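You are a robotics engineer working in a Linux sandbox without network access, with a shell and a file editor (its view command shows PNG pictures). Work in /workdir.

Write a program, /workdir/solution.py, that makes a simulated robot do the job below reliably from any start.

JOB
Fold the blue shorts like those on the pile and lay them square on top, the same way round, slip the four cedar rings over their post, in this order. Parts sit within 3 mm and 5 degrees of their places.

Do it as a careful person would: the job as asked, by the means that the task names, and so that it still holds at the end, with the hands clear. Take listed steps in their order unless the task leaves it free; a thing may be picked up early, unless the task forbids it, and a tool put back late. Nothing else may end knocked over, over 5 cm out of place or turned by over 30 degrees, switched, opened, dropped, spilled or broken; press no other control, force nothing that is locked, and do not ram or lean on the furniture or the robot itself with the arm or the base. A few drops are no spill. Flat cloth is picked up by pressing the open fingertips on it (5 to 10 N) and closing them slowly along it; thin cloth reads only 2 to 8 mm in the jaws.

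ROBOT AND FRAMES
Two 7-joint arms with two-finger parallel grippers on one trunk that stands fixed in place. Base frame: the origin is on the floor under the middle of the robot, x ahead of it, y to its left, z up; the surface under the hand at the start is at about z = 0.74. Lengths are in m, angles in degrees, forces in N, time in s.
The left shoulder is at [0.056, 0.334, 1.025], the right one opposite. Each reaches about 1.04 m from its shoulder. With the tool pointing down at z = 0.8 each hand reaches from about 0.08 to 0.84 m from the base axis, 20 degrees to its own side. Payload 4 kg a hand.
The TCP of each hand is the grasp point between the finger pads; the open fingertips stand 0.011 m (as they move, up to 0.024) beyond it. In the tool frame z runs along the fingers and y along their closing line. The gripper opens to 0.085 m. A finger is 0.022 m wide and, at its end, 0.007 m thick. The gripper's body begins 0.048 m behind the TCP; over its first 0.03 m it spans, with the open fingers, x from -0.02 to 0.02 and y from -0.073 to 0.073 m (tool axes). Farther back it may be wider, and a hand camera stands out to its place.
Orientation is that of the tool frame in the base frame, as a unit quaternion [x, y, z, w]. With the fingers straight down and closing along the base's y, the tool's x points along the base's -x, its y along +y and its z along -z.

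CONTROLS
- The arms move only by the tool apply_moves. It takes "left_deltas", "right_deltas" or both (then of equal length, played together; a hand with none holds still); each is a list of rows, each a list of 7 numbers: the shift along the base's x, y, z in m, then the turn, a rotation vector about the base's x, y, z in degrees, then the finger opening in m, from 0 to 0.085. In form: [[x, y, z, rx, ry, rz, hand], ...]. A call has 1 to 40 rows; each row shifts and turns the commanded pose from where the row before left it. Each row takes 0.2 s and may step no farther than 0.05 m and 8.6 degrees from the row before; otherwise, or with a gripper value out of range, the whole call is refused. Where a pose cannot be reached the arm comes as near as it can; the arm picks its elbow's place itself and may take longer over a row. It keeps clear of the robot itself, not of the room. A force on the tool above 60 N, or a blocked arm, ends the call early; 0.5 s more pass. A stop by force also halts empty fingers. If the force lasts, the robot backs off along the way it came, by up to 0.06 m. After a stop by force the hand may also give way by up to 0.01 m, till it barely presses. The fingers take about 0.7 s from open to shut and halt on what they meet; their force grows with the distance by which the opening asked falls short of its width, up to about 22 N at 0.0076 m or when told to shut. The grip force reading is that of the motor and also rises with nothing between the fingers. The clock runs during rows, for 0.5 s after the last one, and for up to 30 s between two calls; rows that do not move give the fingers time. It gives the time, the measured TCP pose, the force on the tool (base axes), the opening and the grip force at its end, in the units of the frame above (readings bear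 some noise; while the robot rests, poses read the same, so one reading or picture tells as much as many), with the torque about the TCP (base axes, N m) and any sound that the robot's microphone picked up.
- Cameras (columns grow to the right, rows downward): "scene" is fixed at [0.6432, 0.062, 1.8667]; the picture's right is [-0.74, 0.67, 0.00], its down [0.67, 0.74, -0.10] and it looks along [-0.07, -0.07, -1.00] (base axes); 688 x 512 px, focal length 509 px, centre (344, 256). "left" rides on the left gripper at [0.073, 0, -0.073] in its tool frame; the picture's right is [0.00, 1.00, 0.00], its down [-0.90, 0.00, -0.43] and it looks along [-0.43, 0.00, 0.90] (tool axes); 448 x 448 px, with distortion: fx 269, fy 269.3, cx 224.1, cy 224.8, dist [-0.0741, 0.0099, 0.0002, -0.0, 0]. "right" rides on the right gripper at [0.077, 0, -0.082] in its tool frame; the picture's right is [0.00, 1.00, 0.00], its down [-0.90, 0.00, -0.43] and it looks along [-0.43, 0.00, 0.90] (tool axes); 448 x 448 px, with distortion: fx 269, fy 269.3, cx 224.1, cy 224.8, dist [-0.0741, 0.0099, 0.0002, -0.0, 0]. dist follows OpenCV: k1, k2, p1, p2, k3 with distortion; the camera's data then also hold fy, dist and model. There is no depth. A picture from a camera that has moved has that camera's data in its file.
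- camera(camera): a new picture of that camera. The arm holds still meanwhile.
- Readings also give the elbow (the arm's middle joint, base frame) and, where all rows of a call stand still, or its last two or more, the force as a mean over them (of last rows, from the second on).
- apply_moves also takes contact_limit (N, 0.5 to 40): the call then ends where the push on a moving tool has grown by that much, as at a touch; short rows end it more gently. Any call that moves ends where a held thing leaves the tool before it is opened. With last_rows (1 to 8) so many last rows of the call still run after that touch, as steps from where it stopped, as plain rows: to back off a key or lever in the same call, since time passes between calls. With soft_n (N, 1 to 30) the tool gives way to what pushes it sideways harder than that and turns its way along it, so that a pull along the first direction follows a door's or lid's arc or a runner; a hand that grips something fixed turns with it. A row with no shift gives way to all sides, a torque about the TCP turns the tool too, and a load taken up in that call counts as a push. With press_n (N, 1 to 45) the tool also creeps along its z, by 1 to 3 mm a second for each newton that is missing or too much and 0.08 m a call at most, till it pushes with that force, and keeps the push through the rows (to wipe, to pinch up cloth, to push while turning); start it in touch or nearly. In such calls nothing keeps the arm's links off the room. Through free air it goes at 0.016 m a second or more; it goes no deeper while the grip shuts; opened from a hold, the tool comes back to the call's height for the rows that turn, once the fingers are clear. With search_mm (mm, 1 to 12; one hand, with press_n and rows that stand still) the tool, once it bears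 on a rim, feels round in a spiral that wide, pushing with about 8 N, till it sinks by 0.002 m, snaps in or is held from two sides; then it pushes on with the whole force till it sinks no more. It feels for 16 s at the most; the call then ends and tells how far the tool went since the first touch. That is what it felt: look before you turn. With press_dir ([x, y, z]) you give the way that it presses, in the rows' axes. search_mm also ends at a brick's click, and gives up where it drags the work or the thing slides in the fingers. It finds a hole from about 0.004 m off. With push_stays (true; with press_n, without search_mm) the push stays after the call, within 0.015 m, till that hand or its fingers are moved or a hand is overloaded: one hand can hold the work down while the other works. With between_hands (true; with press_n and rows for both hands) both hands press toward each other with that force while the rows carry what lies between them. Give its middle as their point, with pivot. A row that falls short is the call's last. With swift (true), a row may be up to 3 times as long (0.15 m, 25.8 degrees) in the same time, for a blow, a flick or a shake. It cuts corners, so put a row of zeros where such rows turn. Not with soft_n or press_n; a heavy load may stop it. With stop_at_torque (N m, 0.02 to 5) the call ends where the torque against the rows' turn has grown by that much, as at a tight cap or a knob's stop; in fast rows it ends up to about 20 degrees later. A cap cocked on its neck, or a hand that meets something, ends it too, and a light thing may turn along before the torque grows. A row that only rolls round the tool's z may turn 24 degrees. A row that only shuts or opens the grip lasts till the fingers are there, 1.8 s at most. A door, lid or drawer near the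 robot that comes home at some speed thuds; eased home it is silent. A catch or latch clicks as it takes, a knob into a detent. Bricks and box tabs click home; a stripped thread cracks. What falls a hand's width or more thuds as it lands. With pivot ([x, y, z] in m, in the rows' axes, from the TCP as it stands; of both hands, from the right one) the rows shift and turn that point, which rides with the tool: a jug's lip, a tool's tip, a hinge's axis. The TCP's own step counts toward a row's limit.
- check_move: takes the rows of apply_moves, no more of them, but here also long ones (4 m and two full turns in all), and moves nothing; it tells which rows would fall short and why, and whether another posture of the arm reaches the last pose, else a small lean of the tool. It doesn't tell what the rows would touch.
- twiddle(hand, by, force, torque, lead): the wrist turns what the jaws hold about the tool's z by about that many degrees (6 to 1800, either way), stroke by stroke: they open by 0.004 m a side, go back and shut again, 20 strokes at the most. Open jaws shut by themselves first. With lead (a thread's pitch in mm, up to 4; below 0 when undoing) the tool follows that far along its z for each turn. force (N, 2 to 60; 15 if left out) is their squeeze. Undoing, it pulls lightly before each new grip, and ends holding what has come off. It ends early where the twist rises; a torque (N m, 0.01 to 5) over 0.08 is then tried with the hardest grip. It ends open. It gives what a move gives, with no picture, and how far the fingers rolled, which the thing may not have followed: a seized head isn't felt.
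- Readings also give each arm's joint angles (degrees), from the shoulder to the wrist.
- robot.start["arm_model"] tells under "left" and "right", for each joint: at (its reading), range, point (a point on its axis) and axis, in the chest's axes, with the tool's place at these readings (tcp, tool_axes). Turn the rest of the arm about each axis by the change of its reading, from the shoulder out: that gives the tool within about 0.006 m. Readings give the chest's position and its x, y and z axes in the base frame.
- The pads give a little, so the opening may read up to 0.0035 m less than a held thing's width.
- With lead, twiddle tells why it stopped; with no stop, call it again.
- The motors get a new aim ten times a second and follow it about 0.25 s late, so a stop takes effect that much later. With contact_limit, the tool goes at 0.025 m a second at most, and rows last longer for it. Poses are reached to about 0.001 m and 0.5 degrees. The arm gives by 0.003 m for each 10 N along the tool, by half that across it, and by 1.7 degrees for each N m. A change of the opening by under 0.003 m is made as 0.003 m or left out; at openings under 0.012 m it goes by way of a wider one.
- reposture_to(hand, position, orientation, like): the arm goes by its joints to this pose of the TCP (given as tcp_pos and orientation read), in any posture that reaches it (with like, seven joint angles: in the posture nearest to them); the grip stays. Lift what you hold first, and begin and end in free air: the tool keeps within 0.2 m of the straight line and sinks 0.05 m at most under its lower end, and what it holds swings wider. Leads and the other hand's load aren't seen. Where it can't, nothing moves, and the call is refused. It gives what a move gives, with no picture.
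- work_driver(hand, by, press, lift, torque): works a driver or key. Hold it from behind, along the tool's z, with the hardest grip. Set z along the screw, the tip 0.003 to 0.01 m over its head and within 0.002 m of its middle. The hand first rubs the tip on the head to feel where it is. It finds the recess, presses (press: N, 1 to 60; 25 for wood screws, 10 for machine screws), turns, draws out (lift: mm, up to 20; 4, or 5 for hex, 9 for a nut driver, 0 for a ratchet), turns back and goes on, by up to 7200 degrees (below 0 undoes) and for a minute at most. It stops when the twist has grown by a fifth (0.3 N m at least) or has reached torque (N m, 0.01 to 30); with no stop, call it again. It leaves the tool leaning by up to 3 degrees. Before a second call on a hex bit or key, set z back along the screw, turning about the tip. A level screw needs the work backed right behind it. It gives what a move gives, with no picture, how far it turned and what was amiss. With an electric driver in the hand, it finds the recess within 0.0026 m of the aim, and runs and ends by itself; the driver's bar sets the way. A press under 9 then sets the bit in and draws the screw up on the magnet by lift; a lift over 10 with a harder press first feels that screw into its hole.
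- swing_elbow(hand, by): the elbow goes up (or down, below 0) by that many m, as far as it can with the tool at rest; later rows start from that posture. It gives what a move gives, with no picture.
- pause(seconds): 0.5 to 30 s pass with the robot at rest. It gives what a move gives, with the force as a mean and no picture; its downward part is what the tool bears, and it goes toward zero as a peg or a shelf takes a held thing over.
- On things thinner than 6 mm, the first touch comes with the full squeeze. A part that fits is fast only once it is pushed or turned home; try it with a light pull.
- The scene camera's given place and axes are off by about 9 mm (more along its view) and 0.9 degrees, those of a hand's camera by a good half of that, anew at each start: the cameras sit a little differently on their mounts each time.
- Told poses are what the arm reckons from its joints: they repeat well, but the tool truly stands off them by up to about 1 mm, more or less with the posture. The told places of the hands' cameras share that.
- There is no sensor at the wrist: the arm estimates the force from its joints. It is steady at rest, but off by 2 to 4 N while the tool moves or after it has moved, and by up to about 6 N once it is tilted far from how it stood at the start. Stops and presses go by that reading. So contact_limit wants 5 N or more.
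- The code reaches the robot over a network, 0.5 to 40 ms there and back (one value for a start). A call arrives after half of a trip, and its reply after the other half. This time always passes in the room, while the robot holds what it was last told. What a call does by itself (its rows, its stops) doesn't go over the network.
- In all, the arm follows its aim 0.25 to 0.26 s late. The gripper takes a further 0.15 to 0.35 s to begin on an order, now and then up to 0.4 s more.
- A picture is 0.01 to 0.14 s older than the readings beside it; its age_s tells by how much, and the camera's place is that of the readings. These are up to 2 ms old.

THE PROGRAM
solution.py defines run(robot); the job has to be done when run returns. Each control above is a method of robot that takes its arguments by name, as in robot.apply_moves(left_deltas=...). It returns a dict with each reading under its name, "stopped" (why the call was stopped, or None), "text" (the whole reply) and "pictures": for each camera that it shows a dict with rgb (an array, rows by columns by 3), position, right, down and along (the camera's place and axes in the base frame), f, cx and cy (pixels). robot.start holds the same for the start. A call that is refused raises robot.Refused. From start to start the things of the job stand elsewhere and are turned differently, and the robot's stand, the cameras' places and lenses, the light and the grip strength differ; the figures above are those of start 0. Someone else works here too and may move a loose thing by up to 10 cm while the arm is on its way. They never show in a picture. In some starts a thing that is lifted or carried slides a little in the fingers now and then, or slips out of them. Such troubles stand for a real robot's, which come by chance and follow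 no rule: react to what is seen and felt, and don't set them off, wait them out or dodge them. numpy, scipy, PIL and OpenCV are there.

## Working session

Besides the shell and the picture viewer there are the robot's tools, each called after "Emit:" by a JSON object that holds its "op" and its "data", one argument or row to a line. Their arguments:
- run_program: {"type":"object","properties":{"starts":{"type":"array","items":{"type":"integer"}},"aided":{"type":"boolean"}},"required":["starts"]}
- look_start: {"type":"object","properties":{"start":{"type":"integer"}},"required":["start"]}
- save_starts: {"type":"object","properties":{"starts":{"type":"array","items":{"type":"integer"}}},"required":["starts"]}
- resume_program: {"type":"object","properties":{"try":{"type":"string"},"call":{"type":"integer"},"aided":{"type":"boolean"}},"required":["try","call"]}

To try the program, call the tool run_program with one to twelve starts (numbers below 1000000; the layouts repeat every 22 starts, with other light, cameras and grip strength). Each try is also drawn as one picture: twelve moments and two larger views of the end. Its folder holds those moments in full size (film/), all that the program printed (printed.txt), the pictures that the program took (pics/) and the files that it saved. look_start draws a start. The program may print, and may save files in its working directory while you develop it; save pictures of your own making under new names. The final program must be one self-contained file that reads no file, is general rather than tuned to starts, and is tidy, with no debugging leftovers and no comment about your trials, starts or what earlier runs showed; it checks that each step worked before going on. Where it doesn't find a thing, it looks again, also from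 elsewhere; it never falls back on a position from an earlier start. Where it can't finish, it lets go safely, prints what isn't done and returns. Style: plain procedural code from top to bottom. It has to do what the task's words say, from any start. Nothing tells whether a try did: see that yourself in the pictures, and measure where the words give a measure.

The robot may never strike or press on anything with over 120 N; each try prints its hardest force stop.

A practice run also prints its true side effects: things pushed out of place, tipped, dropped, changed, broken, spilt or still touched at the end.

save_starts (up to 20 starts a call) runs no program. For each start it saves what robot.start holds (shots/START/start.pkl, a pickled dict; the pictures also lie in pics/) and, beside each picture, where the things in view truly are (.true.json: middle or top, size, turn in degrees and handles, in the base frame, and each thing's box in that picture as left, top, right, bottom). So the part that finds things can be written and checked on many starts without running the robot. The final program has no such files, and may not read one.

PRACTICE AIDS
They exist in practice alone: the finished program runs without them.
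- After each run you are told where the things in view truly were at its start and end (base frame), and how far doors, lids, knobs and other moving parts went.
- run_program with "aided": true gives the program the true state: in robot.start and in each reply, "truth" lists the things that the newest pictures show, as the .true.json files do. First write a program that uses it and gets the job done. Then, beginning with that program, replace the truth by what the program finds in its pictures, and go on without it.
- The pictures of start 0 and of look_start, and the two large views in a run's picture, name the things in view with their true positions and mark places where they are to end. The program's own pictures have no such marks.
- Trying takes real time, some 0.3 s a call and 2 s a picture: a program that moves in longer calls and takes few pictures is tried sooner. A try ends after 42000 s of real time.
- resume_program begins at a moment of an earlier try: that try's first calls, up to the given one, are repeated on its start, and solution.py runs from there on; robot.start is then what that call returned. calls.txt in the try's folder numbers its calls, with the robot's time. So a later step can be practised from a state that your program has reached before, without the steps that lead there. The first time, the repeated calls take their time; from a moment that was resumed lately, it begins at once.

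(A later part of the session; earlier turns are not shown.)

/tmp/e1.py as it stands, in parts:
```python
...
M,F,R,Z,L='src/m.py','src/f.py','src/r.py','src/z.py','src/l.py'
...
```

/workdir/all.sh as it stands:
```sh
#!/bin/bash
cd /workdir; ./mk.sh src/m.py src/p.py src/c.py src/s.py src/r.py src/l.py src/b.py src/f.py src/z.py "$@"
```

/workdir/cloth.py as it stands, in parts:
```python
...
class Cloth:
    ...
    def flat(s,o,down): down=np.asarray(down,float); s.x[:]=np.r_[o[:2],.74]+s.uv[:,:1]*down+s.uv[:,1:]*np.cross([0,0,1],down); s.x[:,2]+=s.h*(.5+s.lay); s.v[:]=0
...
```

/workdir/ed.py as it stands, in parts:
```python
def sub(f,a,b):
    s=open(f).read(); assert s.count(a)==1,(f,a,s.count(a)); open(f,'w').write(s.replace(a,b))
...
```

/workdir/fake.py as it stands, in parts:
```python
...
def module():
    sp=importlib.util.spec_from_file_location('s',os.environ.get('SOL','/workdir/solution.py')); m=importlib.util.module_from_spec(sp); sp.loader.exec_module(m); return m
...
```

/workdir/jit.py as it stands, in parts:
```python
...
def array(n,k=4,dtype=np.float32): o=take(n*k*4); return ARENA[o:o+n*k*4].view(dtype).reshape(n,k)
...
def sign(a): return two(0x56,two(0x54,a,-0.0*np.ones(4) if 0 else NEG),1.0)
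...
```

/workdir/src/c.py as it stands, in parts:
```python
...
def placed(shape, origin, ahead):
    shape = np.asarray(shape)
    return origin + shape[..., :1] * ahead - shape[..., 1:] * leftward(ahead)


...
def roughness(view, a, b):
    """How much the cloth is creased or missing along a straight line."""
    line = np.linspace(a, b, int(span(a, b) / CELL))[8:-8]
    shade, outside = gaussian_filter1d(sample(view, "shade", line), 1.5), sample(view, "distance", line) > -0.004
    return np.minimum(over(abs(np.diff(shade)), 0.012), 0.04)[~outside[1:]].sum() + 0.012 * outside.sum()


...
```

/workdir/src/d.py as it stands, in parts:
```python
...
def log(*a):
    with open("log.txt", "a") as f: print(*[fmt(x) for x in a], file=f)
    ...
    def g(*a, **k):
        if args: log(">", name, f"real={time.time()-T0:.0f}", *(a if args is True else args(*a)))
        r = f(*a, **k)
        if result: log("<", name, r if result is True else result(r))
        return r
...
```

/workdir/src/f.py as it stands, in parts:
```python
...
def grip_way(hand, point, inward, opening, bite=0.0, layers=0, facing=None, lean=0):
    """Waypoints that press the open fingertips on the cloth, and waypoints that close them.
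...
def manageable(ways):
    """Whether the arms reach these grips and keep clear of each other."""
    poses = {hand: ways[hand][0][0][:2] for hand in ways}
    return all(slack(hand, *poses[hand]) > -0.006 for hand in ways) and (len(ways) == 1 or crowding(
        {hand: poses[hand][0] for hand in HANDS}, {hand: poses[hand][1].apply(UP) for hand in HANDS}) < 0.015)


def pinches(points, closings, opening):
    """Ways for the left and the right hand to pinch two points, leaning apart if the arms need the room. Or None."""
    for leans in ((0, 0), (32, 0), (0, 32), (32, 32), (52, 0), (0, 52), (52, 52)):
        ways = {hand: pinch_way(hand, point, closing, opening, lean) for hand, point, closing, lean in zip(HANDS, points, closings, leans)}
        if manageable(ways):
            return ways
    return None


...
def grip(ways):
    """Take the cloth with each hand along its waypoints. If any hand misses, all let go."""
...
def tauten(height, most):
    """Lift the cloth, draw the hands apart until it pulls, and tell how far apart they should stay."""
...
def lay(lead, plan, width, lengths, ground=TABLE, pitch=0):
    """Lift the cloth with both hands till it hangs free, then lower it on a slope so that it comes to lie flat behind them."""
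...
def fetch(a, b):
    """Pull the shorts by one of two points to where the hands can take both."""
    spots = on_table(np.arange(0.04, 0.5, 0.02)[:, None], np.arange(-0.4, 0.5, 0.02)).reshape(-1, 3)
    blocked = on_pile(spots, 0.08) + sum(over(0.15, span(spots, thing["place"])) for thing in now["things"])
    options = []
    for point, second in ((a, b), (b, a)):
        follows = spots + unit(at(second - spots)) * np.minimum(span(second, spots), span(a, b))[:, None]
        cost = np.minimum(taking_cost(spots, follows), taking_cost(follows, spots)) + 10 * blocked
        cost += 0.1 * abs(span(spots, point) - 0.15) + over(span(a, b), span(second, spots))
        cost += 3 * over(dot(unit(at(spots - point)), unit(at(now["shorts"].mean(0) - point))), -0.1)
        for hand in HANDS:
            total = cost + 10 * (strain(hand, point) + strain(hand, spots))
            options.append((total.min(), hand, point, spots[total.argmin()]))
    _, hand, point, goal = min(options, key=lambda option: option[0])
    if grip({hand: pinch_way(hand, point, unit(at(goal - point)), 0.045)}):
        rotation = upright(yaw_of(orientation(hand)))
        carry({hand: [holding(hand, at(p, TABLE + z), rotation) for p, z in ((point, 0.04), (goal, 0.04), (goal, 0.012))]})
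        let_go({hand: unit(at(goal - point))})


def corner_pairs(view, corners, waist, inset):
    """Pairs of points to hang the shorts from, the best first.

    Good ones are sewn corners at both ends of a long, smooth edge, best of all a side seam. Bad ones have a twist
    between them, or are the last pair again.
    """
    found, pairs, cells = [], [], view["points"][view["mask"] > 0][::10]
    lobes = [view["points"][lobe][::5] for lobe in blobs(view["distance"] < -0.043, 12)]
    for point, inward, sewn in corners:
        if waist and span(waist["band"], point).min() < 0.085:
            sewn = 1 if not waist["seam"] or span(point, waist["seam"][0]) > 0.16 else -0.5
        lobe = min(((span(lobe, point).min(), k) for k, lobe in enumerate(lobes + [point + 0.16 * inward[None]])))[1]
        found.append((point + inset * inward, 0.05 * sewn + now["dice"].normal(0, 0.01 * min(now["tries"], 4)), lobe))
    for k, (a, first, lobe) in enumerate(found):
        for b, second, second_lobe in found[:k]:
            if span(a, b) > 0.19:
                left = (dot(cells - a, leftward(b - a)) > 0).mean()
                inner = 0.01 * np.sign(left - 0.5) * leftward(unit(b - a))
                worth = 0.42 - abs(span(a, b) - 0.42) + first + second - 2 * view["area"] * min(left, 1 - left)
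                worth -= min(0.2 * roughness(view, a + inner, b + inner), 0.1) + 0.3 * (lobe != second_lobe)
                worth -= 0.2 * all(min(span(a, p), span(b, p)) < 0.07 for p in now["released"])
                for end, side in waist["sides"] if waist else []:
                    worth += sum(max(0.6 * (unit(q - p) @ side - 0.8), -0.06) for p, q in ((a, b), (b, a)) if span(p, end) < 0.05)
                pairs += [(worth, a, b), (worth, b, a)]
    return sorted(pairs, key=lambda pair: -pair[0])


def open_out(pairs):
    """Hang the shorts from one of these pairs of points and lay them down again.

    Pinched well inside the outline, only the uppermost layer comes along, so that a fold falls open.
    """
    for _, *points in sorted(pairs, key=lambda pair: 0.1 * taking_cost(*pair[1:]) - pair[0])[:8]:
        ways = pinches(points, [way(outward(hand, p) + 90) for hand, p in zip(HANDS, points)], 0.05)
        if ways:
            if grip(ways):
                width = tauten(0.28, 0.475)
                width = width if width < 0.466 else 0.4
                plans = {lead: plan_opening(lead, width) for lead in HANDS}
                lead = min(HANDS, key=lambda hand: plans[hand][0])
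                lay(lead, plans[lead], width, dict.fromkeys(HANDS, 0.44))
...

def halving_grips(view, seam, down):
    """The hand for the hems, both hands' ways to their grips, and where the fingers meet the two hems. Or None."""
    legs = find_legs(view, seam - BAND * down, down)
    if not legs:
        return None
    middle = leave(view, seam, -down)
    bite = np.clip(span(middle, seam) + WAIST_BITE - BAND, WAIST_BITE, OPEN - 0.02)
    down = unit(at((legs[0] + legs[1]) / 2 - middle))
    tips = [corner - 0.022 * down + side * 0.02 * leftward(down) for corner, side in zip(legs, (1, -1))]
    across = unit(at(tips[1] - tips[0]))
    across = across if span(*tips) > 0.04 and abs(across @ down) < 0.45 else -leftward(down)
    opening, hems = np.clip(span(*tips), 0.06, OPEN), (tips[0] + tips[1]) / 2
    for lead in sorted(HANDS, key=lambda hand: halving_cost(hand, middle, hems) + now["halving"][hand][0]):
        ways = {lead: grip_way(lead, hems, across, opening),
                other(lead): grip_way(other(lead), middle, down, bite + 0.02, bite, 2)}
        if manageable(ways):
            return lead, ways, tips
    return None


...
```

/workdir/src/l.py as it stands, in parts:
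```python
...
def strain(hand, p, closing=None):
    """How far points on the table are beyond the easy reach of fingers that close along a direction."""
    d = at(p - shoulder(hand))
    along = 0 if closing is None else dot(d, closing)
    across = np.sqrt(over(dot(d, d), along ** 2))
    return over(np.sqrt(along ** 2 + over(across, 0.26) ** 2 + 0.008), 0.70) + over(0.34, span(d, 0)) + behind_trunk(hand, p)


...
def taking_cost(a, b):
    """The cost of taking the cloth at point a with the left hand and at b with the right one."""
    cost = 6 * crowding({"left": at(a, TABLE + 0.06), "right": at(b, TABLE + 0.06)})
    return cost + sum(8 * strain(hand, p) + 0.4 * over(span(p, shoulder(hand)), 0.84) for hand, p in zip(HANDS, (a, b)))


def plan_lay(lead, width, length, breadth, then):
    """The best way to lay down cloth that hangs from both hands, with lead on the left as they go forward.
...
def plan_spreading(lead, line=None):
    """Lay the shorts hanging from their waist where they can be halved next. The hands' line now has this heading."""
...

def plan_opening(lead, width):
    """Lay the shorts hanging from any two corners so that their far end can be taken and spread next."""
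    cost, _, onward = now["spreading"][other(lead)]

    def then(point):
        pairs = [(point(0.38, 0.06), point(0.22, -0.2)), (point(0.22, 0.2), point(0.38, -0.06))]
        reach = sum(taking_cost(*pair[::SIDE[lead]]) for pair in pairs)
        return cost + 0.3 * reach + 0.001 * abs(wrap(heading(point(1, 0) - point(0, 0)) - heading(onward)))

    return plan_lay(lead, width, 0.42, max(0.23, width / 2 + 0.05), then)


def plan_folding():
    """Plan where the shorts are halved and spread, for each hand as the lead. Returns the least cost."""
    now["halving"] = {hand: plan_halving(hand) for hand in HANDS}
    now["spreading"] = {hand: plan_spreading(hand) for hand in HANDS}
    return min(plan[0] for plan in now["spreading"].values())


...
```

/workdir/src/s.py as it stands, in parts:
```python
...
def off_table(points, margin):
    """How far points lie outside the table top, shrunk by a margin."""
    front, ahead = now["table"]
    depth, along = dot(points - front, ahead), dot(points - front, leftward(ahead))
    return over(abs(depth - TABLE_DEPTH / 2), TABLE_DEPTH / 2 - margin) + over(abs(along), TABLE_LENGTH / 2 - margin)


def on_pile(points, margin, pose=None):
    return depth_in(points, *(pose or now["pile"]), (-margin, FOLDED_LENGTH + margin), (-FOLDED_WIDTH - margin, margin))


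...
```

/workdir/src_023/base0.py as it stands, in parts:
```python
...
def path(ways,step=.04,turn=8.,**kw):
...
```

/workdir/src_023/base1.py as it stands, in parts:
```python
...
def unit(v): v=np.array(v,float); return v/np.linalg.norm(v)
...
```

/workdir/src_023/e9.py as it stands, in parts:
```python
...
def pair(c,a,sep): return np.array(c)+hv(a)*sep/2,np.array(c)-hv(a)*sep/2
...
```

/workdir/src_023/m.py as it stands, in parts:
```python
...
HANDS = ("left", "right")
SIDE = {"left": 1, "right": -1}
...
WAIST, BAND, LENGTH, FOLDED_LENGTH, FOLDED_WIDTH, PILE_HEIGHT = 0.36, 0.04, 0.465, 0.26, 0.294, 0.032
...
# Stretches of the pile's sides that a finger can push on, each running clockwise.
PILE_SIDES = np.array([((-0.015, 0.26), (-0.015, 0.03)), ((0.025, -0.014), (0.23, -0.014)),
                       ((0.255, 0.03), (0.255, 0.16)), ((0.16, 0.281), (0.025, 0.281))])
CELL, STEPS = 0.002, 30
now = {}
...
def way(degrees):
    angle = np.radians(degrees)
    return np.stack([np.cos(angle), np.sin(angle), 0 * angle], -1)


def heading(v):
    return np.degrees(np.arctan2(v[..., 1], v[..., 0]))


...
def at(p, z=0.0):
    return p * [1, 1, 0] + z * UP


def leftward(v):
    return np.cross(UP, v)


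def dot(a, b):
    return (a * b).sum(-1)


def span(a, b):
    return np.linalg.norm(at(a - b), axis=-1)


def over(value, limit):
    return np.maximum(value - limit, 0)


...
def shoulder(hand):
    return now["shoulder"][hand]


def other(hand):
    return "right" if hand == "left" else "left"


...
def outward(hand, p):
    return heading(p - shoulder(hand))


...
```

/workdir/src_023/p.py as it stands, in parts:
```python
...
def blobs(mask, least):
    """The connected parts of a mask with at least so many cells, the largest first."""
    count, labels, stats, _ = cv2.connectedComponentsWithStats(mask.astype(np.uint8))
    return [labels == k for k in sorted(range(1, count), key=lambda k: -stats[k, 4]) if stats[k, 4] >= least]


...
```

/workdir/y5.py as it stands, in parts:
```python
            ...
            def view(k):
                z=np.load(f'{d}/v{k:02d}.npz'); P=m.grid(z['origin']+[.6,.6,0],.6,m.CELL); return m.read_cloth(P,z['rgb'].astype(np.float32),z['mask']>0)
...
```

View /workdir/v/a.png

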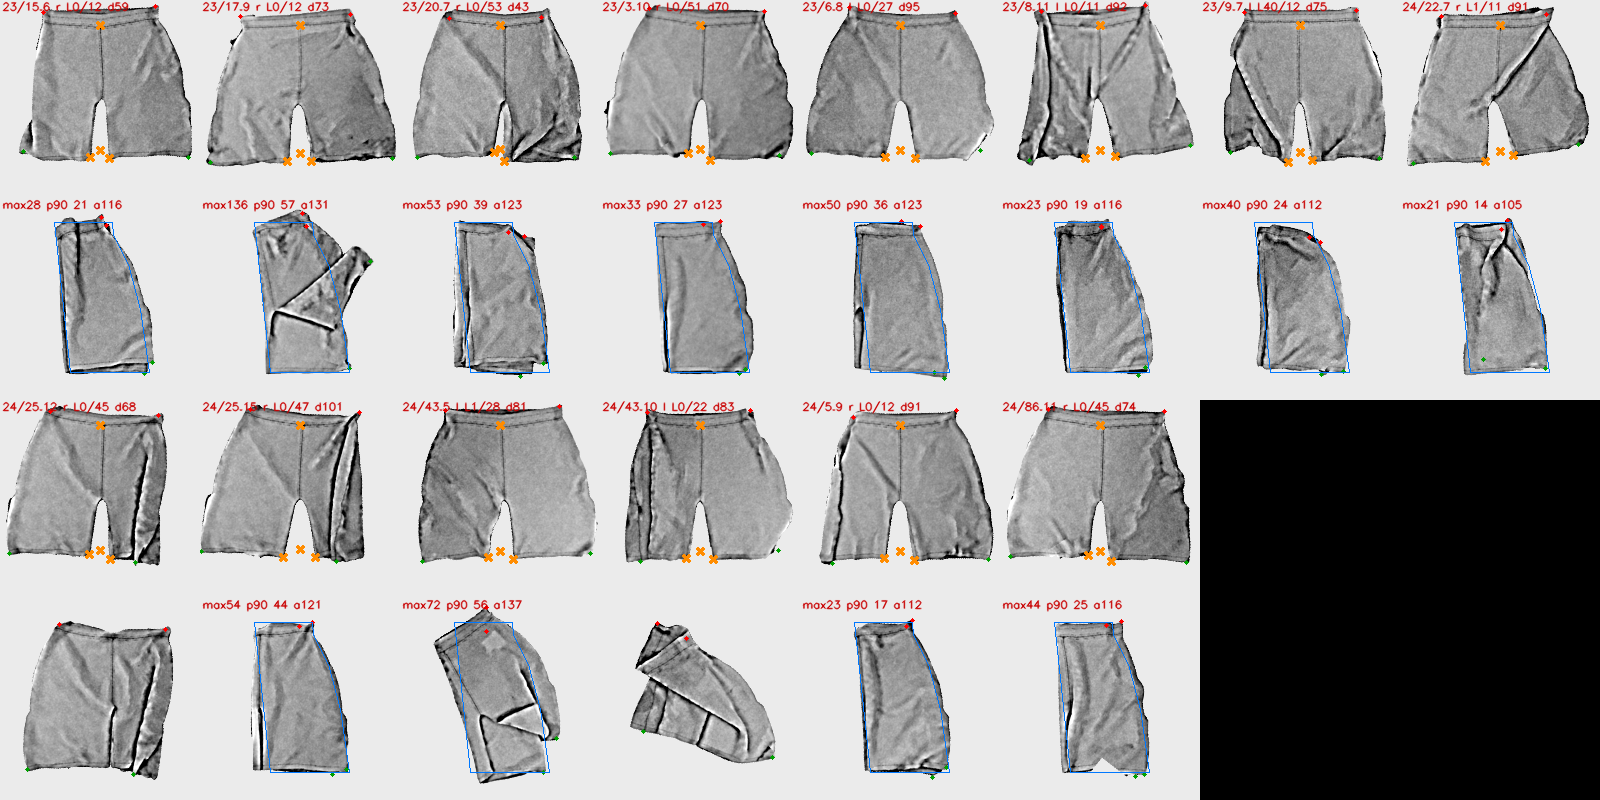

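```bash
cd /workdir; export OMP_NUM_THREADS=1; python3 - <<'E'
import re,glob
for d in sorted(glob.glob('runs/02[34]_*')):
    for T in re.split(r'\nVIEW ',open(d+'/log.txt').read())[1:]:
        if '> halve' not in T: continue
        lead=re.search(r'> halve real=\d+ (\w)',T)[1]; B=T.split('> halve')[1].split('> lay')[0]
        rows=re.findall(lead+r':\[.*?, (0\.\d+)\] lean(\d+) F\[(.*?)\] g(\S+)',B)
        print(d[5:],T.split()[0],' | '.join(f"z{float(z)*1e3:.0f} F{F.replace(' ','')} g{float(g)*1e3:.1f}" for z,l,F,g in rows[-4:]),'L',rows[-3][1])
E
ls runs/024_start43/pics | wc -l; cat lab.py | head -60; sed -n 1,25p sim.py
```

```text
023_start15 6 z754 F-2.7,0.5,3.6 g85.3 | z767 F-1.4,0.4,6.3 g3.2 | z903 F0.4,0.3,-2.7 g3.2 | z909 F-0.4,2.6,-0.9 g3.2 L 0
023_start17 9 z754 F1.4,0.9,3.3 g85.1 | z768 F0.6,1.9,6.0 g3.2 | z903 F1.3,2.4,-1.9 g2.1 | z910 F-1.0,5.5,0.1 g2.1 L 0
023_start20 7 z756 F-1.9,0.4,4.8 g79.2 | z767 F-0.5,0.1,7.3 g3.6 | z904 F1.2,-0.1,-1.0 g3.6 | z907 F0.8,1.5,-0.6 g3.6 L 0
023_start3 10 z754 F-0.2,-1.0,7.5 g85.3 | z767 F1.7,0.3,7.5 g4.1 | z905 F0.5,0.0,1.1 g4.1 | z909 F1.7,3.0,-0.1 g4.1 L 0
023_start6 8 z754 F-2.1,-0.8,4.5 g85.3 | z766 F-2.0,-0.4,7.3 g8.5 | z905 F-0.7,-0.6,-1.4 g3.7 | z909 F1.9,-2.7,-2.1 g3.7 L 0
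023_start8 11 z753 F-1.5,-0.2,4.4 g85.1 | z767 F-1.4,-0.2,7.4 g3.5 | z904 F-1.5,-0.7,-1.6 g3.5 | z909 F-1.7,-4.2,-0.7 g3.5 L 0
023_start9 7 z758 F-0.4,-1.5,1.1 g85.3 | z768 F0.7,-1.0,4.4 g5.0 | z901 F-1.0,-3.8,-1.6 g4.0 | z903 F-3.7,-5.6,-3.2 g4.0 L 40
024_start22 7 z753 F-0.4,-0.4,2.6 g85.2 | z767 F-0.1,-0.7,4.0 g2.7 | z905 F0.3,0.6,-3.6 g2.4 | z910 F-1.0,2.0,-2.5 g2.4 L 1
024_start25 12 z900 F0.6,0.1,0.9 g85.3 | z753 F-0.2,0.7,3.2 g85.3 | z767 F-0.2,2.7,6.4 g1.2 | z895 F1.0,1.0,0.2 g84.9 L 0
024_start25 15 z754 F0.5,-0.4,1.7 g85.3 | z767 F0.1,1.6,6.0 g4.0 | z905 F1.2,0.2,-1.4 g4.0 | z908 F1.7,2.8,-0.2 g4.0 L 0
024_start43 5 z754 F-0.5,1.7,5.7 g85.6 | z772 F-1.6,1.1,3.6 g4.3 | z908 F-0.2,0.5,-0.1 g3.6 | z910 F0.3,0.2,-0.5 g3.6 L 1
024_start43 10 z900 F-2.1,0.7,0.2 g78.8 | z753 F-0.1,1.5,4.8 g85.2 | z767 F-3.1,1.2,3.9 g9.2 | z867 F-0.8,1.6,1.3 g0.0 L 0
024_start5 9 z754 F0.2,-1.3,2.7 g85.2 | z767 F-0.3,-1.2,7.5 g3.6 | z904 F0.7,-0.2,-2.8 g3.6 | z907 F-1.1,0.3,-1.9 g3.6 L 0
024_start86 11 z753 F-0.9,0.7,2.8 g85.3 | z767 F0.8,1.2,6.0 g4.3 | z906 F1.0,0.8,-0.6 g4.1 | z910 F2.0,3.5,-1.4 g4.1 L 0
152
from sim import *
from multiprocessing import Pool
KINDS=[dict(bend=.012,mu=.5,squash=1),dict(bend=.016,mu=.35,squash=.5),dict(bend=.026,mu=.6,squash=.5),dict(bend=.03,mu=.35,squash=1)]
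_M={}
def lab(kind,st=6):
    m,w=setup(st,**KINDS[kind]); w.quiet=True; w.c.box(0,(0,0,.64),(1,0,0),(3,3,.1)); return m,w
def put(w,x,o,a):
    """place a stored state (canonical frame: x ahead) """
    l=np.cross(UP,a); w.c.x[:]=o*[1,1,0]+x[:,:1]*a+x[:,1:2]*l+x[:,2:]*UP; w.c.v[:]=0
def get(w,o,a):
    x=w.c.x.astype(float)-o*[1,1,0]; return np.c_[x@a,x@np.cross(UP,a),x[:,2]]
def cached(name,f):
    p=f'/workdir/cache/{name}.pkl'; os.makedirs('/workdir/cache',exist_ok=True)
    if not os.path.exists(p): pickle.dump(f(),open(p,'wb'))
    return pickle.load(open(p,'rb'))
def view(m,w,half=.45):
    c=w.c.x.mean(0).astype(float); P=m.grid(m.at(c,.745),half,m.CELL); mask=np.zeros(P.shape[:2],np.uint8); q=np.round((w.c.x[:,:2]-P[0,0,:2])/m.CELL*8).astype(np.int32)[:,::-1]
    for t in w.c.T: cv2.fillConvexPoly(mask,q[t],1,8,3)
    return m.read_cloth(P,np.zeros(P.shape,np.float32),mask)
def judge(m,w,o=None,a=None):
    v=view(m,w,.35)
    if o is None: o,a,_=m.fit_shape(v,m.FOLDED,[m.heading(w.mark(0,0)-w.mark(.24,0))])
    T=m.placed(m.evenly(m.PILE,.004),o,a); short=m.sample(v,'distance',T).max(); x=get(w,o,a); poly=np.float32(m.PILE*[1e3,-1e3])
    out=max(-cv2.pointPolygonTest(poly,(float(p[0]),float(p[1])),True) for p in x[:,:2]*1e3)/1e3
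    e=np.array([-x[:,0].min(),x[:,0].max()-.26,x[:,1].max(),-x[:,1].min()-.294]); return dict(short=short,out=out,edges=e,top=x[:,2].max(),rough=np.percentile(x[:,2],90))
def txt(j): return f"s{j['short']*100:.1f} o{j['out']*100:.1f} z{j['top']*100-74:.1f} "+','.join(f'{e*100:.0f}' for e in j['edges'])
def pmap(f,jobs):
    with Pool(2) as p: return p.map(f,jobs,1)
def setpile(w,o,a):
    l=np.cross(UP,a); w.pile=(o*[1,1,0],a); w.m.now['pile']=(o,a); w.c.box(1,w.pile[0]+a*.13-l*.093+.74*UP,a,(.13,.093,.031),.004); w.c.box(2,w.pile[0]+a*.095-l*.145+.74*UP,a,(.095,.145,.03),.004)
# stand-in world with my own cloth model, driven by the real program
import sys,os,time,pickle,numpy as np,cv2
from scipy.spatial.transform import Rotation as Rot
import cloth as C
from world import World,PILES,TAB
from fake import Fake,module
UP=np.array([0,0,1.])
class Sim(World):
    def __init__(s,st,m,**kw):
        super().__init__(st,m); s.cloth=('none',0,0); s.c=C.Cloth(**kw); s.att={h:{} for h in m.HANDS}; s.awake=0; s.film=[]; s.filming=0; s.simt=0; s.toponly=False; s.quiet=False
        s.c.box(0,s.O+s.A*.36+.64*UP,s.A,(.36,.8,.1)); o,a=s.pile; l=m.leftward(a)
        s.c.box(1,o+a*.13-l*.093+.74*UP,a,(.13,.093,.031),.004); s.c.box(2,o+a*.095-l*.145+.74*UP,a,(.095,.145,.03),.004)
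        s.cur={h:s.state(h) for h in m.HANDS}; s.hist={h:[] for h in m.HANDS}
    def flag(s,kind,v):
        kind=kind+':'+''.join([f.function for f in __import__('inspect').stack(0) if f.function in ('open_out','spread','halve','stack','look','fetch','take_up','slide','lies_neatly','push','drag','thread','shift','survey','let_go','lay','grip')][:2])
        if not s.quiet: s.warn[kind]=round(max(s.warn.get(kind,0),float(v)),3)
    def state(s,h):
        """fingertip frames as 14 numbers"""
        p,R=s.pose(h); g=s.op[h]; M=R.as_matrix(); t=p+M[:,2]*s.m.tip_length(g); return np.r_[t,M.T.ravel(),g]
    def tips(s,q):
        M=q[3:12].reshape(3,3); return [q[:3]+k*(max(q[12],s.wad)/2+.001)*M[1] for k in (1,-1)],M
    wad=.008; inner=True; rim=np.float32([(0,.179),(.04,.181),(.13,.229),(.265,.264),(.467,.293),(.467,.055),(.285,0),(.467,-.055),(.467,-.293),(.265,-.264),(.13,-.229),(.04,-.181),(0,-.179)])*1e3
    def advance(s,goal,T):
        c=s.c; n=int(round(T/.008)); first=dict(s.cur)
        for h in goal: s.hist[h]=s.hist[h][-30:] or [first[h]]*30
```

```bash
cd /workdir; export OMP_NUM_THREADS=1; grep -n "pile" world.py | cut -c1-260 | head -20; cat src/r.py | sed -n 150,215p; python3 - <<'E'
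# pushes: planned against actual motion, along the push
import re,glob,numpy as np
from fake import module
m=module()
for d in sorted(glob.glob('runs/02[34]_*')):
    L=open(d+'/log.txt').read()
    for T in L.split('> push')[1:]:
        T=T.split('> ')[0]; g=re.search(r'PILE (\[.*?\]) (\S+) guess (\[.*?\]) (\S+)',T); mv=re.findall(r'move t.*?([lr]):(\[.*?\]) lean(\d+) F(\[.*?\])',T)
        if not g or len(mv)<3 or g[1]==g[3]: continue
        s,e=np.array(eval(mv[-3][1])),np.array(eval(mv[-2][1])); a=m.unit(m.at(e-s)); dv=np.array(eval(g[1]))-np.array(eval(g[3]))
        print(f"{d[7:8]}/{d.split('start')[1]} L{mv[-2][2]} len{m.span(e,s)*1e3-35:.0f} over{dv@a*1e3:.0f} side{dv@m.leftward(a)*1e3:.0f} r{float(g[2])-float(g[4]):.0f}",end=' | ')
E
```

```text
7:PILES=pickle.load(open('/workdir/piles.pkl','rb'))
16:        s.O=s.A*d+s.L*(heap@s.L); s.cloth=('heap',heap,s.A); s.pile=(m.at(np.r_[PILES[st][0][:2],0]),m.way(PILES[st][1])); s.rings=[]
30:        who=[f.function for f in __import__('inspect').stack(0) if f.function in ('open_out','spread','halve','drag_pile','push','stack','shift','thread','calibrate','look','scan','fetch','take_up','slide')][-1:]
54:                        if m.depth_in(q,*s.pile,(-.023,.271),(-.312,.022))>0 and (m.placed(m.PILE_MIDDLE,*s.pile)-q)@m.at(np.array(d[k][:3]))>0:
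55:                            v=m.at(np.array(d[k][:3]))/20; r=q-m.placed(m.PILE_MIDDLE,*s.pile); om=np.degrees(np.cross(r,v)[2]/(.12**2+r@r)); T=m.turn(m.UP,om); s.pile=(q+v+T.apply(s.pile[0]-q),T.apply(s.pile[1]))
69:            (h,)=D; d=np.sum(D[h],0); c=m.placed(m.PILE_MIDDLE,*s.pile)+.85*m.at(d[:3]); a=m.way(m.heading(s.pile[1])+.8*d[5]); s.pile=(c-m.placed(m.PILE_MIDDLE,0,a),a)
87:            col=(75,100,160); poly(m.PILE,*s.pile,(.74,.755,.77)); kind,o,a=s.cloth
100:    print(st,w.warn,'rings',[round(float(m.span(r,w.post))*1000,1) for r in w.rings],'pile',np.round(m.span(m.now['pile'][0],w.pile[0]),4),f"t={w.r['time_s']} pics={w.pics} cpu={time.time()-t:.0f}",flush=True)
            found = spot(glance(hand, now["home"], 0.3), post)
            if found is None:
                find_things([])
            else:
                post["place"] = found
    return False


def thread(hand, ring, post):
    """Slip one ring over the post."""
    if not pick_up(hand, ring, post["place"]):
        return False
    hold = position(hand) - ring["place"]
    for nudge in 0.002 * np.array([0, 1, 1, 1, 1])[:, None] * way(outward(hand, post["place"]) + np.array([0, 180, 0, 90, 270])):
        roll = turn(UP, wrap(outward(hand, post["place"]) - yaw_of(orientation(hand))))
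        rotation, hold = roll * orientation(hand), roll.apply(hold)
        if not swing_to(hand, peek(post["place"], rotation), rotation, TABLE + HOVER):
            rise(hand)
            return False
        picture = photo(hand)
        found, expected = spot(picture, post), post["place"]
        if found is None:
            break
        post["place"] = found
        if span(found, expected) > 0.02:
            continue
        centre = round_edge(picture, position(hand) - hold, RING_RADIUS, fingers=False)
        hold = hold if centre is None else position(hand) - centre
        seat = TABLE + max((now["threaded"] + 1.7) * RING_THICKNESS, 0.04)
        if go(hand, at(found, TABLE + POST_HEIGHT + 0.016) + hold + nudge, rotation):
            go(hand, at(found, seat) + hold + nudge, contact_limit=7)
        if gap(hand) < 0.035:
            rise(hand)
            return False
        if (position(hand) - hold)[2] < TABLE + POST_HEIGHT - 0.006:
            go(hand, opening=0.065)
            rise(hand)
            now["things"] = [thing for thing in now["things"] if thing is not ring]
            travel(hand, peek(found, rotation), rotation)
            picture = photo(hand)
            after = spot(picture, post)
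            done = after is not None and span(after, found) < 0.015 and spot(picture, {"kind": "ring", "place": found}) is None
            now["threaded"] += done
            return done
    put_down(hand, ring, hold, ring["place"])
    return False


def thread_rings():
    """Slip all rings over the post; one that no hand can take there directly is first brought nearer."""
    for attempt in range(16):
        if not every("ring"):
            now["things"] = list_things(scan())
            now["threaded"] = min(now["threaded"], 4 - len(every("ring")))
        if not every("ring") or not every("post"):
            break
        post = every("post")[0]
        now["home"] = post["place"]
        ring = min(every("ring"), key=lambda ring: span(ring["place"], post["place"]))
        hand = min(HANDS, key=lambda hand: stretch(hand, ring["place"], post["place"]))
        if stretch(hand, ring["place"], post["place"]) > 0.1:
            hand, goal = free_spot(ring, lambda spots: np.minimum(*(stretch(h, spots, post["place"]) for h in HANDS)) < 0.07)
            shift(hand, ring, goal)
        elif not thread(hand, ring, post):
            now["threaded"] = 4 - len(every("ring")) if find_things([]) else now["threaded"]
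    return now["threaded"] == 4
3/0 L0 len-14 over-2 side-3 r1 | 3/0 L0 len-17 over2 side-4 r2 | 3/1 L0 len-15 over9 side4 r-3 | 3/1 L0 len-16 over4 side-6 r2 | 3/1 L0 len-14 over6 side-2 r1 | 3/11 L0 len-14 over-3 side-5 r3 | 3/11 L0 len-14 over1 side-4 r1 | 3/12 L0 len-15 over11 side2 r-3 | 3/12 L0 len-16 over2 side2 r-0 | 3/15 L0 len-14 over6 side-5 r-2 | 3/17 L0 len-15 over5 side-2 r-1 | 3/3 L0 len-14 over-12 side-15 r5 | 3/3 L0 len-15 over-6 side-4 r6 | 3/3 L0 len-14 over-9 side-5 r3 | 3/3 L1 len-25 over-20 side-4 r1 | 3/3 L0 len-15 over-1 side-1 r2 | 3/4 L0 len-15 over-22 side-0 r-4 | 3/4 L0 len-14 over-5 side-0 r2 | 3/6 L0 len-15 over3 side-1 r0 | 3/6 L16 len-16 over3 side2 r-2 | 3/6 L0 len-15 over5 side-0 r1 | 3/8 L0 len-15 over2 side-6 r2 | 3/8 L0 len-16 over5 side-5 r3 | 4/10 L0 len-16 over-6 side-5 r2 | 4/10 L0 len-15 over-5 side-11 r4 | 4/10 L0 len-16 over-10 side-5 r4 | 4/10 L24 len-15 over-16 side7 r-2 | 4/10 L0 len-16 over6 side-1 r0 | 4/10 L0 len-16 over-23 side2 r-1 | 4/10 L0 len-16 over0 side1 r0 | 4/22 L1 len-15 over-1 side-13 r6 | 4/22 L0 len-16 over4 side-5 r1 | 4/25 L0 len-16 over-11 side-13 r5 | 4/25 L0 len-14 over-11 side-5 r4 | 4/25 L0 len-14 over-9 side-4 r2 | 4/25 L16 len-15 over-11 side3 r-0 | 4/25 L0 len-14 over6 side-2 r0 | 4/29 L48 len-15 over1 side-3 r1 | 4/29 L16 len-14 over-26 side10 r-3 | 4/29 L48 len-15 over5 side-1 r0 | 4/29 L40 len-16 over-28 side-14 r-4 | 4/56 L0 len-14 over14 side9 r-6 | 4/56 L0 len-15 over4 side0 r0 | 4/56 L0 len-15 over-11 side-1 r-0 | 4/56 L24 len-16 over-28 side-8 r1 | 4/56 L8 len-15 over-1 side2 r-1 | 4/57 L48 len-16 over1 side-3 r1 | 4/57 L0 len-16 over-15 side11 r-3 | 4/57 L48 len-16 over-27 side-15 r-2 | 4/57 L48 len-16 over-23 side-4 r-0 | 4/80 L8 len-16 over-5 side8 r5 | 4/80 L48 len-15 over-7 side4 r-2 |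 4/83 L0 len-16 over8 side-2 r-2 | 4/83 L0 len-16 over-3 side1 r-1 | 4/86 L0 len-15 over-15 side-15 r4 | 4/86 L0 len-15 over7 side3 r-4 | 4/86 L0 len-16 over3 side1 r-2 | 4/86 L0 len-15 over4 side-0 r-0 | 4/86 L0 len-16 over-29 side-4 r2 | 4/86 L0 len-18 over1 side-2 r0 | 
```

```bash
cd /workdir; export OMP_NUM_THREADS=1; python3 - <<'E'
import re,glob,numpy as np
from fake import module
m=module(); R={}
for d in sorted(glob.glob('runs/02[34]_*')):
    L=open(d+'/log.txt').read()
    for T in L.split('> push')[1:]:
        T=T.split('> ')[0]; g=re.search(r'PILE (\[.*?\]) (\S+) guess (\[.*?\]) (\S+)',T); mv=re.findall(r'move t.*?([lr]):(\[.*?\]) lean(\d+) F(\[.*?\])',T)
        if not g or len(mv)<3 or g[1]==g[3]: continue
        e=np.array(eval(mv[-2][1])); a=m.unit(m.at(e-np.array(eval(mv[-1][1])))); dv=np.array(eval(g[1]))-np.array(eval(g[3])); A=m.way(float(g[2])); o=np.array(eval(g[1]))-m.placed(m.PILE_MIDDLE,0,A)
        u,v=(e-o)@A,-(e-o)@m.leftward(A); side=['near','left','far','right'][np.argmax([-u,-v,u-.255,v-.28])]
        R.setdefault(side,[]).append(f"({u*1e3:.0f},{v*1e3:.0f})L{mv[-2][2]} o{dv@a*1e3:.0f} r{float(g[2])-float(g[4]):.0f}")
for k,v in R.items(): print(k,' | '.join(v))
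E
```

```text
near (-35,164)L0 o0 r1 | (-37,177)L0 o-3 r2 | (-37,103)L0 o-3 r-3 | (-36,106)L0 o3 r2 | (-37,54)L0 o6 r1 | (-35,163)L0 o0 r3 | (-37,138)L0 o0 r1 | (-36,63)L0 o-7 r-3 | (-38,202)L0 o0 r-0 | (-37,115)L0 o0 r-2 | (-38,61)L0 o0 r-1 | (-36,179)L0 o0 r0 | (-38,170)L0 o0 r1 | (-34,158)L0 o3 r2 | (-27,34)L0 o0 r3 | (-36,70)L0 o-6 r0 | (-38,153)L1 o10 r6 | (-35,156)L0 o0 r1 | (-37,102)L0 o3 r0 | (-34,139)L0 o16 r-6 | (-35,179)L0 o0 r0 | (-37,89)L8 o6 r5 | (-38,64)L0 o-5 r-2 | (-37,155)L0 o0 r-0
far (302,63)L0 o0 r5 | (296,105)L24 o0 r-2 | (302,60)L0 o0 r5 | (296,152)L16 o8 r-0 | (300,75)L0 o0 r4
left (122,-39)L0 o0 r6 | (184,-30)L0 o0 r3 | (120,-40)L0 o0 r2 | (125,-46)L0 o-5 r2 | (178,-38)L16 o0 r-2 | (131,-40)L0 o-7 r2 | (206,-41)L0 o0 r4 | (171,-36)L0 o-3 r4 | (139,-39)L0 o0 r0 | (154,-40)L0 o-9 r4 | (167,-38)L0 o0 r2 | (204,-40)L48 o-2 r1 | (139,-42)L48 o0 r0 | (140,-51)L0 o-11 r-0 | (146,-44)L8 o-1 r-1 | (122,-40)L48 o-1 r1 | (133,-45)L0 o-1 r-1 | (166,-35)L0 o6 r-4 | (168,-33)L0 o0 r-2 | (142,-39)L0 o-2 r0
right (124,325)L1 o19 r1 | (106,331)L0 o-2 r-4 | (51,329)L0 o22 r-1 | (117,335)L16 o0 r-3 | (123,329)L40 o-11 r-4 | (101,336)L24 o5 r1 | (53,326)L0 o-13 r-3 | (122,336)L48 o0 r-2 | (116,342)L48 o-7 r-0 | (33,326)L48 o0 r-2 | (119,338)L0 o0 r2
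```

```bash
cd /workdir; export OMP_NUM_THREADS=1; cp -r src src_024; cat ed.py; cat > /tmp/e1.py <<'E'
import sys; sys.path.insert(0,'/workdir')
from ed import *
sub('src/m.py','''PILE_SIDES = np.array([((-0.015, 0.26), (-0.015, 0.03)), ((0.025, -0.014), (0.23, -0.014)),
                       ((0.255, 0.03), (0.255, 0.16)), ((0.16, 0.281), (0.025, 0.281))])''','''PILE_SIDES = np.array([((-0.01, 0.26), (-0.01, 0.03)), ((0.025, -0.012), (0.23, -0.012)),
                       ((0.272, 0.03), (0.272, 0.16)), ((0.16, 0.301), (0.025, 0.301))])''')
sub('src/l.py','''    return cost + sum(8 * strain(hand, p) + 0.4 * over(span(p, shoulder(hand)), 0.84) for hand, p in zip(HANDS, (a, b)))''',
'''    for hand, p in zip(HANDS, (a, b)):
        cost = cost + 8 * (strain(hand, p) + off_table(p, 0.03) + on_pile(p, 0.03)) + 0.4 * over(span(p, shoulder(hand)), 0.84)
    return cost''')
s=open('src/l.py').read(); a=s.index('def plan_opening'); b=s.index('def plan_folding')
s=s[:a]+'''def plan_opening(lead, width, holder):
    """Lay the shorts hanging from two corners so that their waist can be taken and spread next.

    If they hang from a side seam, the waistband trails from the hand named as holder; else it lies aslant at the far end.
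    """
    side = 1 if holder == lead else -1
    waist = ((0.335, side * (width / 2 + 0.03)), (0, side * width / 2))[::side] if holder else ((0.36, -0.02), (0.17, 0.23))

    def then(point):
        ends = [point(*end) for end in waist]
        return np.minimum(*(0.6 * taking_cost(*ends[::SIDE[hand]]) + now["spreading"][hand][0] for hand in HANDS))

    return plan_lay(lead, width, 0.42, max(0.23, width / 2 + 0.05), then)


'''+s[b:]
open('src/l.py','w').write(s)
sub('src/f.py','''    for leans in ((0, 0), (32, 0), (0, 32), (32, 32), (52, 0), (0, 52), (52, 52)):
        ways =''','''    if off_table(np.array(points), 0.008).any():
        return None
    for leans in ((0, 0), (32, 0), (0, 32), (32, 32), (52, 0), (0, 52), (52, 52)):
        ways =''')
sub('src/f.py','total = cost + 10 * (strain(hand, point) + strain(hand, spots))','total = cost + 10 * (strain(hand, point) + strain(hand, spots)) + 30 * off_table(point, 0.015)')
s=open('src/f.py').read(); a=s.index('def corner_pairs'); b=s.index('def halving_grips')
s=s[:a]+'''def corner_pairs(view, corners, waist, inset):
    """Pairs of points to hang the shorts from, the best first: worth, left point, right point, the hand at the waist.

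    Good ones are sewn corners at both ends of a long, smooth edge, best of all a side seam. Bad ones have a twist
    between them, or are the last pair again.
    """
    found, pairs, cells = [], [], view["points"][view["mask"] > 0][::10]
    lobes = [view["points"][lobe][::5] for lobe in blobs(view["distance"] < -0.043, 12)]
    for point, inward, sewn in corners:
        if waist and span(waist["band"], point).min() < 0.085:
            sewn = 1 if not waist["seam"] or span(point, waist["seam"][0]) > 0.16 else -0.5
        lobe = min(((span(lobe, point).min(), k) for k, lobe in enumerate(lobes + [point + 0.16 * inward[None]])))[1]
        found.append((point + inset * inward, 0.05 * sewn + now["dice"].normal(0, 0.01 * min(now["tries"], 4)), lobe))
    for k, (a, first, lobe) in enumerate(found):
        for b, second, second_lobe in found[:k]:
            if span(a, b) > 0.19:
                left, holder = (dot(cells - a, leftward(b - a)) > 0).mean(), None
                inner = 0.01 * np.sign(left - 0.5) * leftward(unit(b - a))
                worth = 0.42 - abs(span(a, b) - 0.42) + first + second - 2 * view["area"] * min(left, 1 - left)
                worth -= min(0.2 * roughness(view, a + inner, b + inner), 0.1) + 0.3 * (lobe != second_lobe)
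                worth -= 0.2 * all(min(span(a, p), span(b, p)) < 0.07 for p in now["released"])
                for end, side in waist["sides"] if waist else []:
                    for hand, p, q in (("left", a, b), ("right", b, a)):
                        if span(p, end) < 0.05:
                            worth += max(0.6 * (unit(q - p) @ side - 0.8), -0.06)
                            holder = hand if unit(q - p) @ side > 0.8 else holder
                pairs += [(worth, a, b, holder), (worth, b, a, holder and other(holder))]
    return sorted(pairs, key=lambda pair: -pair[0])


def lead_for(view, left, right):
    """The hand that leads when cloth held at these points is laid the same way up. Turned over, its held edge would curl."""
    aside = dot(view["edge"] - right, leftward(left - right))
    return "left" if aside.max() + aside.min() > 0 else "right"


def open_out(view, pairs):
    """Hang the shorts from one of these pairs of points and lay them down again.

    Pinched well inside the outline, only the uppermost layer comes along, so that a fold falls open.
    """
    def cost(pair):
        worth, left, right, holder = pair
        return 0.1 * (taking_cost(left, right) + now["openings"][lead_for(view, left, right), holder]) - worth

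    for worth, *points, holder in sorted(pairs[:10], key=cost):
        ways = pinches(points, [way(outward(hand, p) + 90) for hand, p in zip(HANDS, points)], 0.05)
        if ways:
            if grip(ways):
                lead, width = lead_for(view, *points), tauten(0.28, 0.475)
                width = width if width < 0.466 else 0.4
                lay(lead, plan_opening(lead, width, holder), width, dict.fromkeys(HANDS, 0.44))
            return
    fetch(*pairs[0][1:3])


def spread(ends):
    """Hang the shorts from both ends of the waistband and lay them flat. False if the hands cannot take both ends."""
    options = []
    for lead in HANDS:
        points, closings = zip(*ends[::SIDE[lead]])
        ways = pinches(points, closings, 0.04)
        if ways:
            plan = plan_spreading(lead, heading(points[0] - points[1]))
            options.append((taking_cost(*points) + plan[0], lead, plan, ways))
    if options:
        _, lead, plan, ways = min(options, key=lambda option: option[0])
        if grip(ways):
            lay(lead, plan, tauten(0.25, WAIST - 0.03), dict.fromkeys(HANDS, 0.44))
    return bool(options)


'''+s[b:]
open('src/f.py','w').write(s)
sub('src/f.py','''        ways = {lead: grip_way(lead, hems, across, opening),
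                other(lead): grip_way(other(lead), middle, down, bite + 0.02, bite, 2)}
        if manageable(ways):
            return lead, ways, tips''','''        for lean in (0, 40, 54):
            ways = {lead: grip_way(lead, hems, across, opening),
                    other(lead): grip_way(other(lead), middle, down, bite + 0.02, bite, 2, lean=lean)}
            if manageable(ways):
                return lead, ways, tips''')
E
python3 /tmp/e1.py; cat t12.py | head -50; ls -d runs/02* | sed 's/runs.//' | tr '\n' ' '
```

```text
def sub(f,a,b):
    s=open(f).read(); assert s.count(a)==1,(f,a,s.count(a)); open(f,'w').write(s.replace(a,b))
def cut(f,first,last,new):
    s=open(f).read(); i=s.index(first); j=s.index(last,i) if last else len(s); open(f,'w').write(s[:i]+new+s[j:])
import sys,real,cv2,numpy as np,pickle,collections
from fake import module
from multiprocessing import Pool
m=module(); m.now['pile']=(np.array([9,9,0.]),m.way(0)); V={r['d'].split('/')[-1][1:3]+'/'+r['name']:r for r in real.views('runs/0[12][0-9]_*') if r['k']>2 and r['truth'].get('own_corners') and '/022' not in r['d']}
for r in V.values(): r['z']=dict(r['z'])
import os; FB=m.find_band
def job(n):
    r=V[n]; v=real.load(m,r); T=np.array(r['truth']['own_corners']); C=m.find_corners(v); f='/workdir/cache/band_'+n.replace('/','_')+'.pkl'
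    if not os.path.exists(f): pickle.dump(FB(v),open(f,'wb'))
    m.find_band=lambda v:pickle.load(open(f,'rb')); w=m.find_waist(v,C)
    s=v['shade']; hp=s-cv2.GaussianBlur(s,(0,0),4); g=np.clip(150+hp*350+(s-np.median(s[v['mask']>0]))*150,0,255); g[v['mask']==0]=235
    im=cv2.cvtColor(g.astype(np.uint8),cv2.COLOR_GRAY2BGR); px=lambda p:tuple(int(round(x)) for x in ((np.array(p[:2])-v['points'][0,0,:2])/m.CELL)[::-1])
    for k,p in enumerate(T): cv2.circle(im,px(p),5,(0,160,0) if k<2 else (0,0,255),2)
    for p in w['band'][::3] if w else []: cv2.circle(im,px(p),1,(255,0,0),-1)
    for p,i,sw in C: cv2.circle(im,px(p-.01*i),2+int(2*sw),(200,0,200),-1)
    m.now.update(tries=0,released=[m.UP],dice=np.random.default_rng(0)); E=[e[0] for e in w['ends']] if w and w['whole'] else ([q[1:] for q in m.corner_pairs(v,C,w,.024)]+[[]])[0]
    for e in E: cv2.drawMarker(im,px(e),(0,140,255),cv2.MARKER_TILTED_CROSS,12,3)
    exposed=(m.sample(v,'distance',T[2:])>-.03).all() and m.span(T[2],T[3])>.12
    said=bool(w and w['whole']); right=said and m.span(np.array(E)[:,None],T[2:]).min(0).max()<.055
    kind='hit' if right else 'wrong' if said and exposed else 'false' if said else 'miss' if exposed else 'none'
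    lab=lambda p:'OoWwx'[np.argmin(np.r_[m.span(T,p),.06])]; two=''.join(sorted(lab(p) for p in E))
    n+='!'*(kind=='miss')
    if kind in('none','miss'): kind={'OW':'diag','ow':'diag','Ow':'side','Wo':'side','Ww':'ww','Oo':'oo'}.get(two,'other')
    if v['area']<.07: kind='heap'
    if 'halve [' in open(r['d']+'/log.txt').read().split(f"VIEW {r['k']} ")[0].split('\nVIEW')[-1]: kind='strip'
    return n,kind,real.crop(im,v['mask'],160),(m.span(*E) if said else 0),bool(w and w['seam'])
if __name__=='__main__':
    with Pool(2) as p: R=p.map(job,list(V))
    print(collections.Counter(r[1] for r in R)); S=int(sys.argv[1]); N=int(sys.argv[2]); ims=[]
    for n,kind,im,d,s in sorted(R,key=lambda r:r[1]):
        if ('!' in n and 'miss' in sys.argv) or kind in sys.argv[3:] or kind+n[:2] in sys.argv[3:]: im=cv2.resize(im,(S,S),interpolation=cv2.INTER_AREA); cv2.putText(im,f"{n} {kind} {d:.2f}{'S'*s}",(2,11),0,.38,(0,0,200),1,cv2.LINE_AA); ims.append(im)
    ims+=[ims[0]*0]*(-len(ims)%N); cv2.imwrite('v/a.png',np.vstack([np.hstack(ims[k:k+N]) for k in range(0,len(ims),N)]))
020_start0 020_start1 020_start11 020_start14 020_start15 020_start17 020_start2 020_start3 020_start4 020_start6 020_start8 020_start9 021_start14 021_start16 021_start20 021_start21 021_start4 021_start8 022_start0 022_start10 022_start13 022_start14 022_start17 022_start2 022_start20 022_start3 022_start4 022_start6 022_start7 022_start8 023_start0 023_start1 023_start11 023_start12 023_start15 023_start17 023_start20 023_start3 023_start4 023_start6 023_start8 023_start9 024_start10 024_start2 024_start22 024_start25 024_start29 024_start43 024_start5 024_start56 024_start57 024_start80 024_start83 024_start86 
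```

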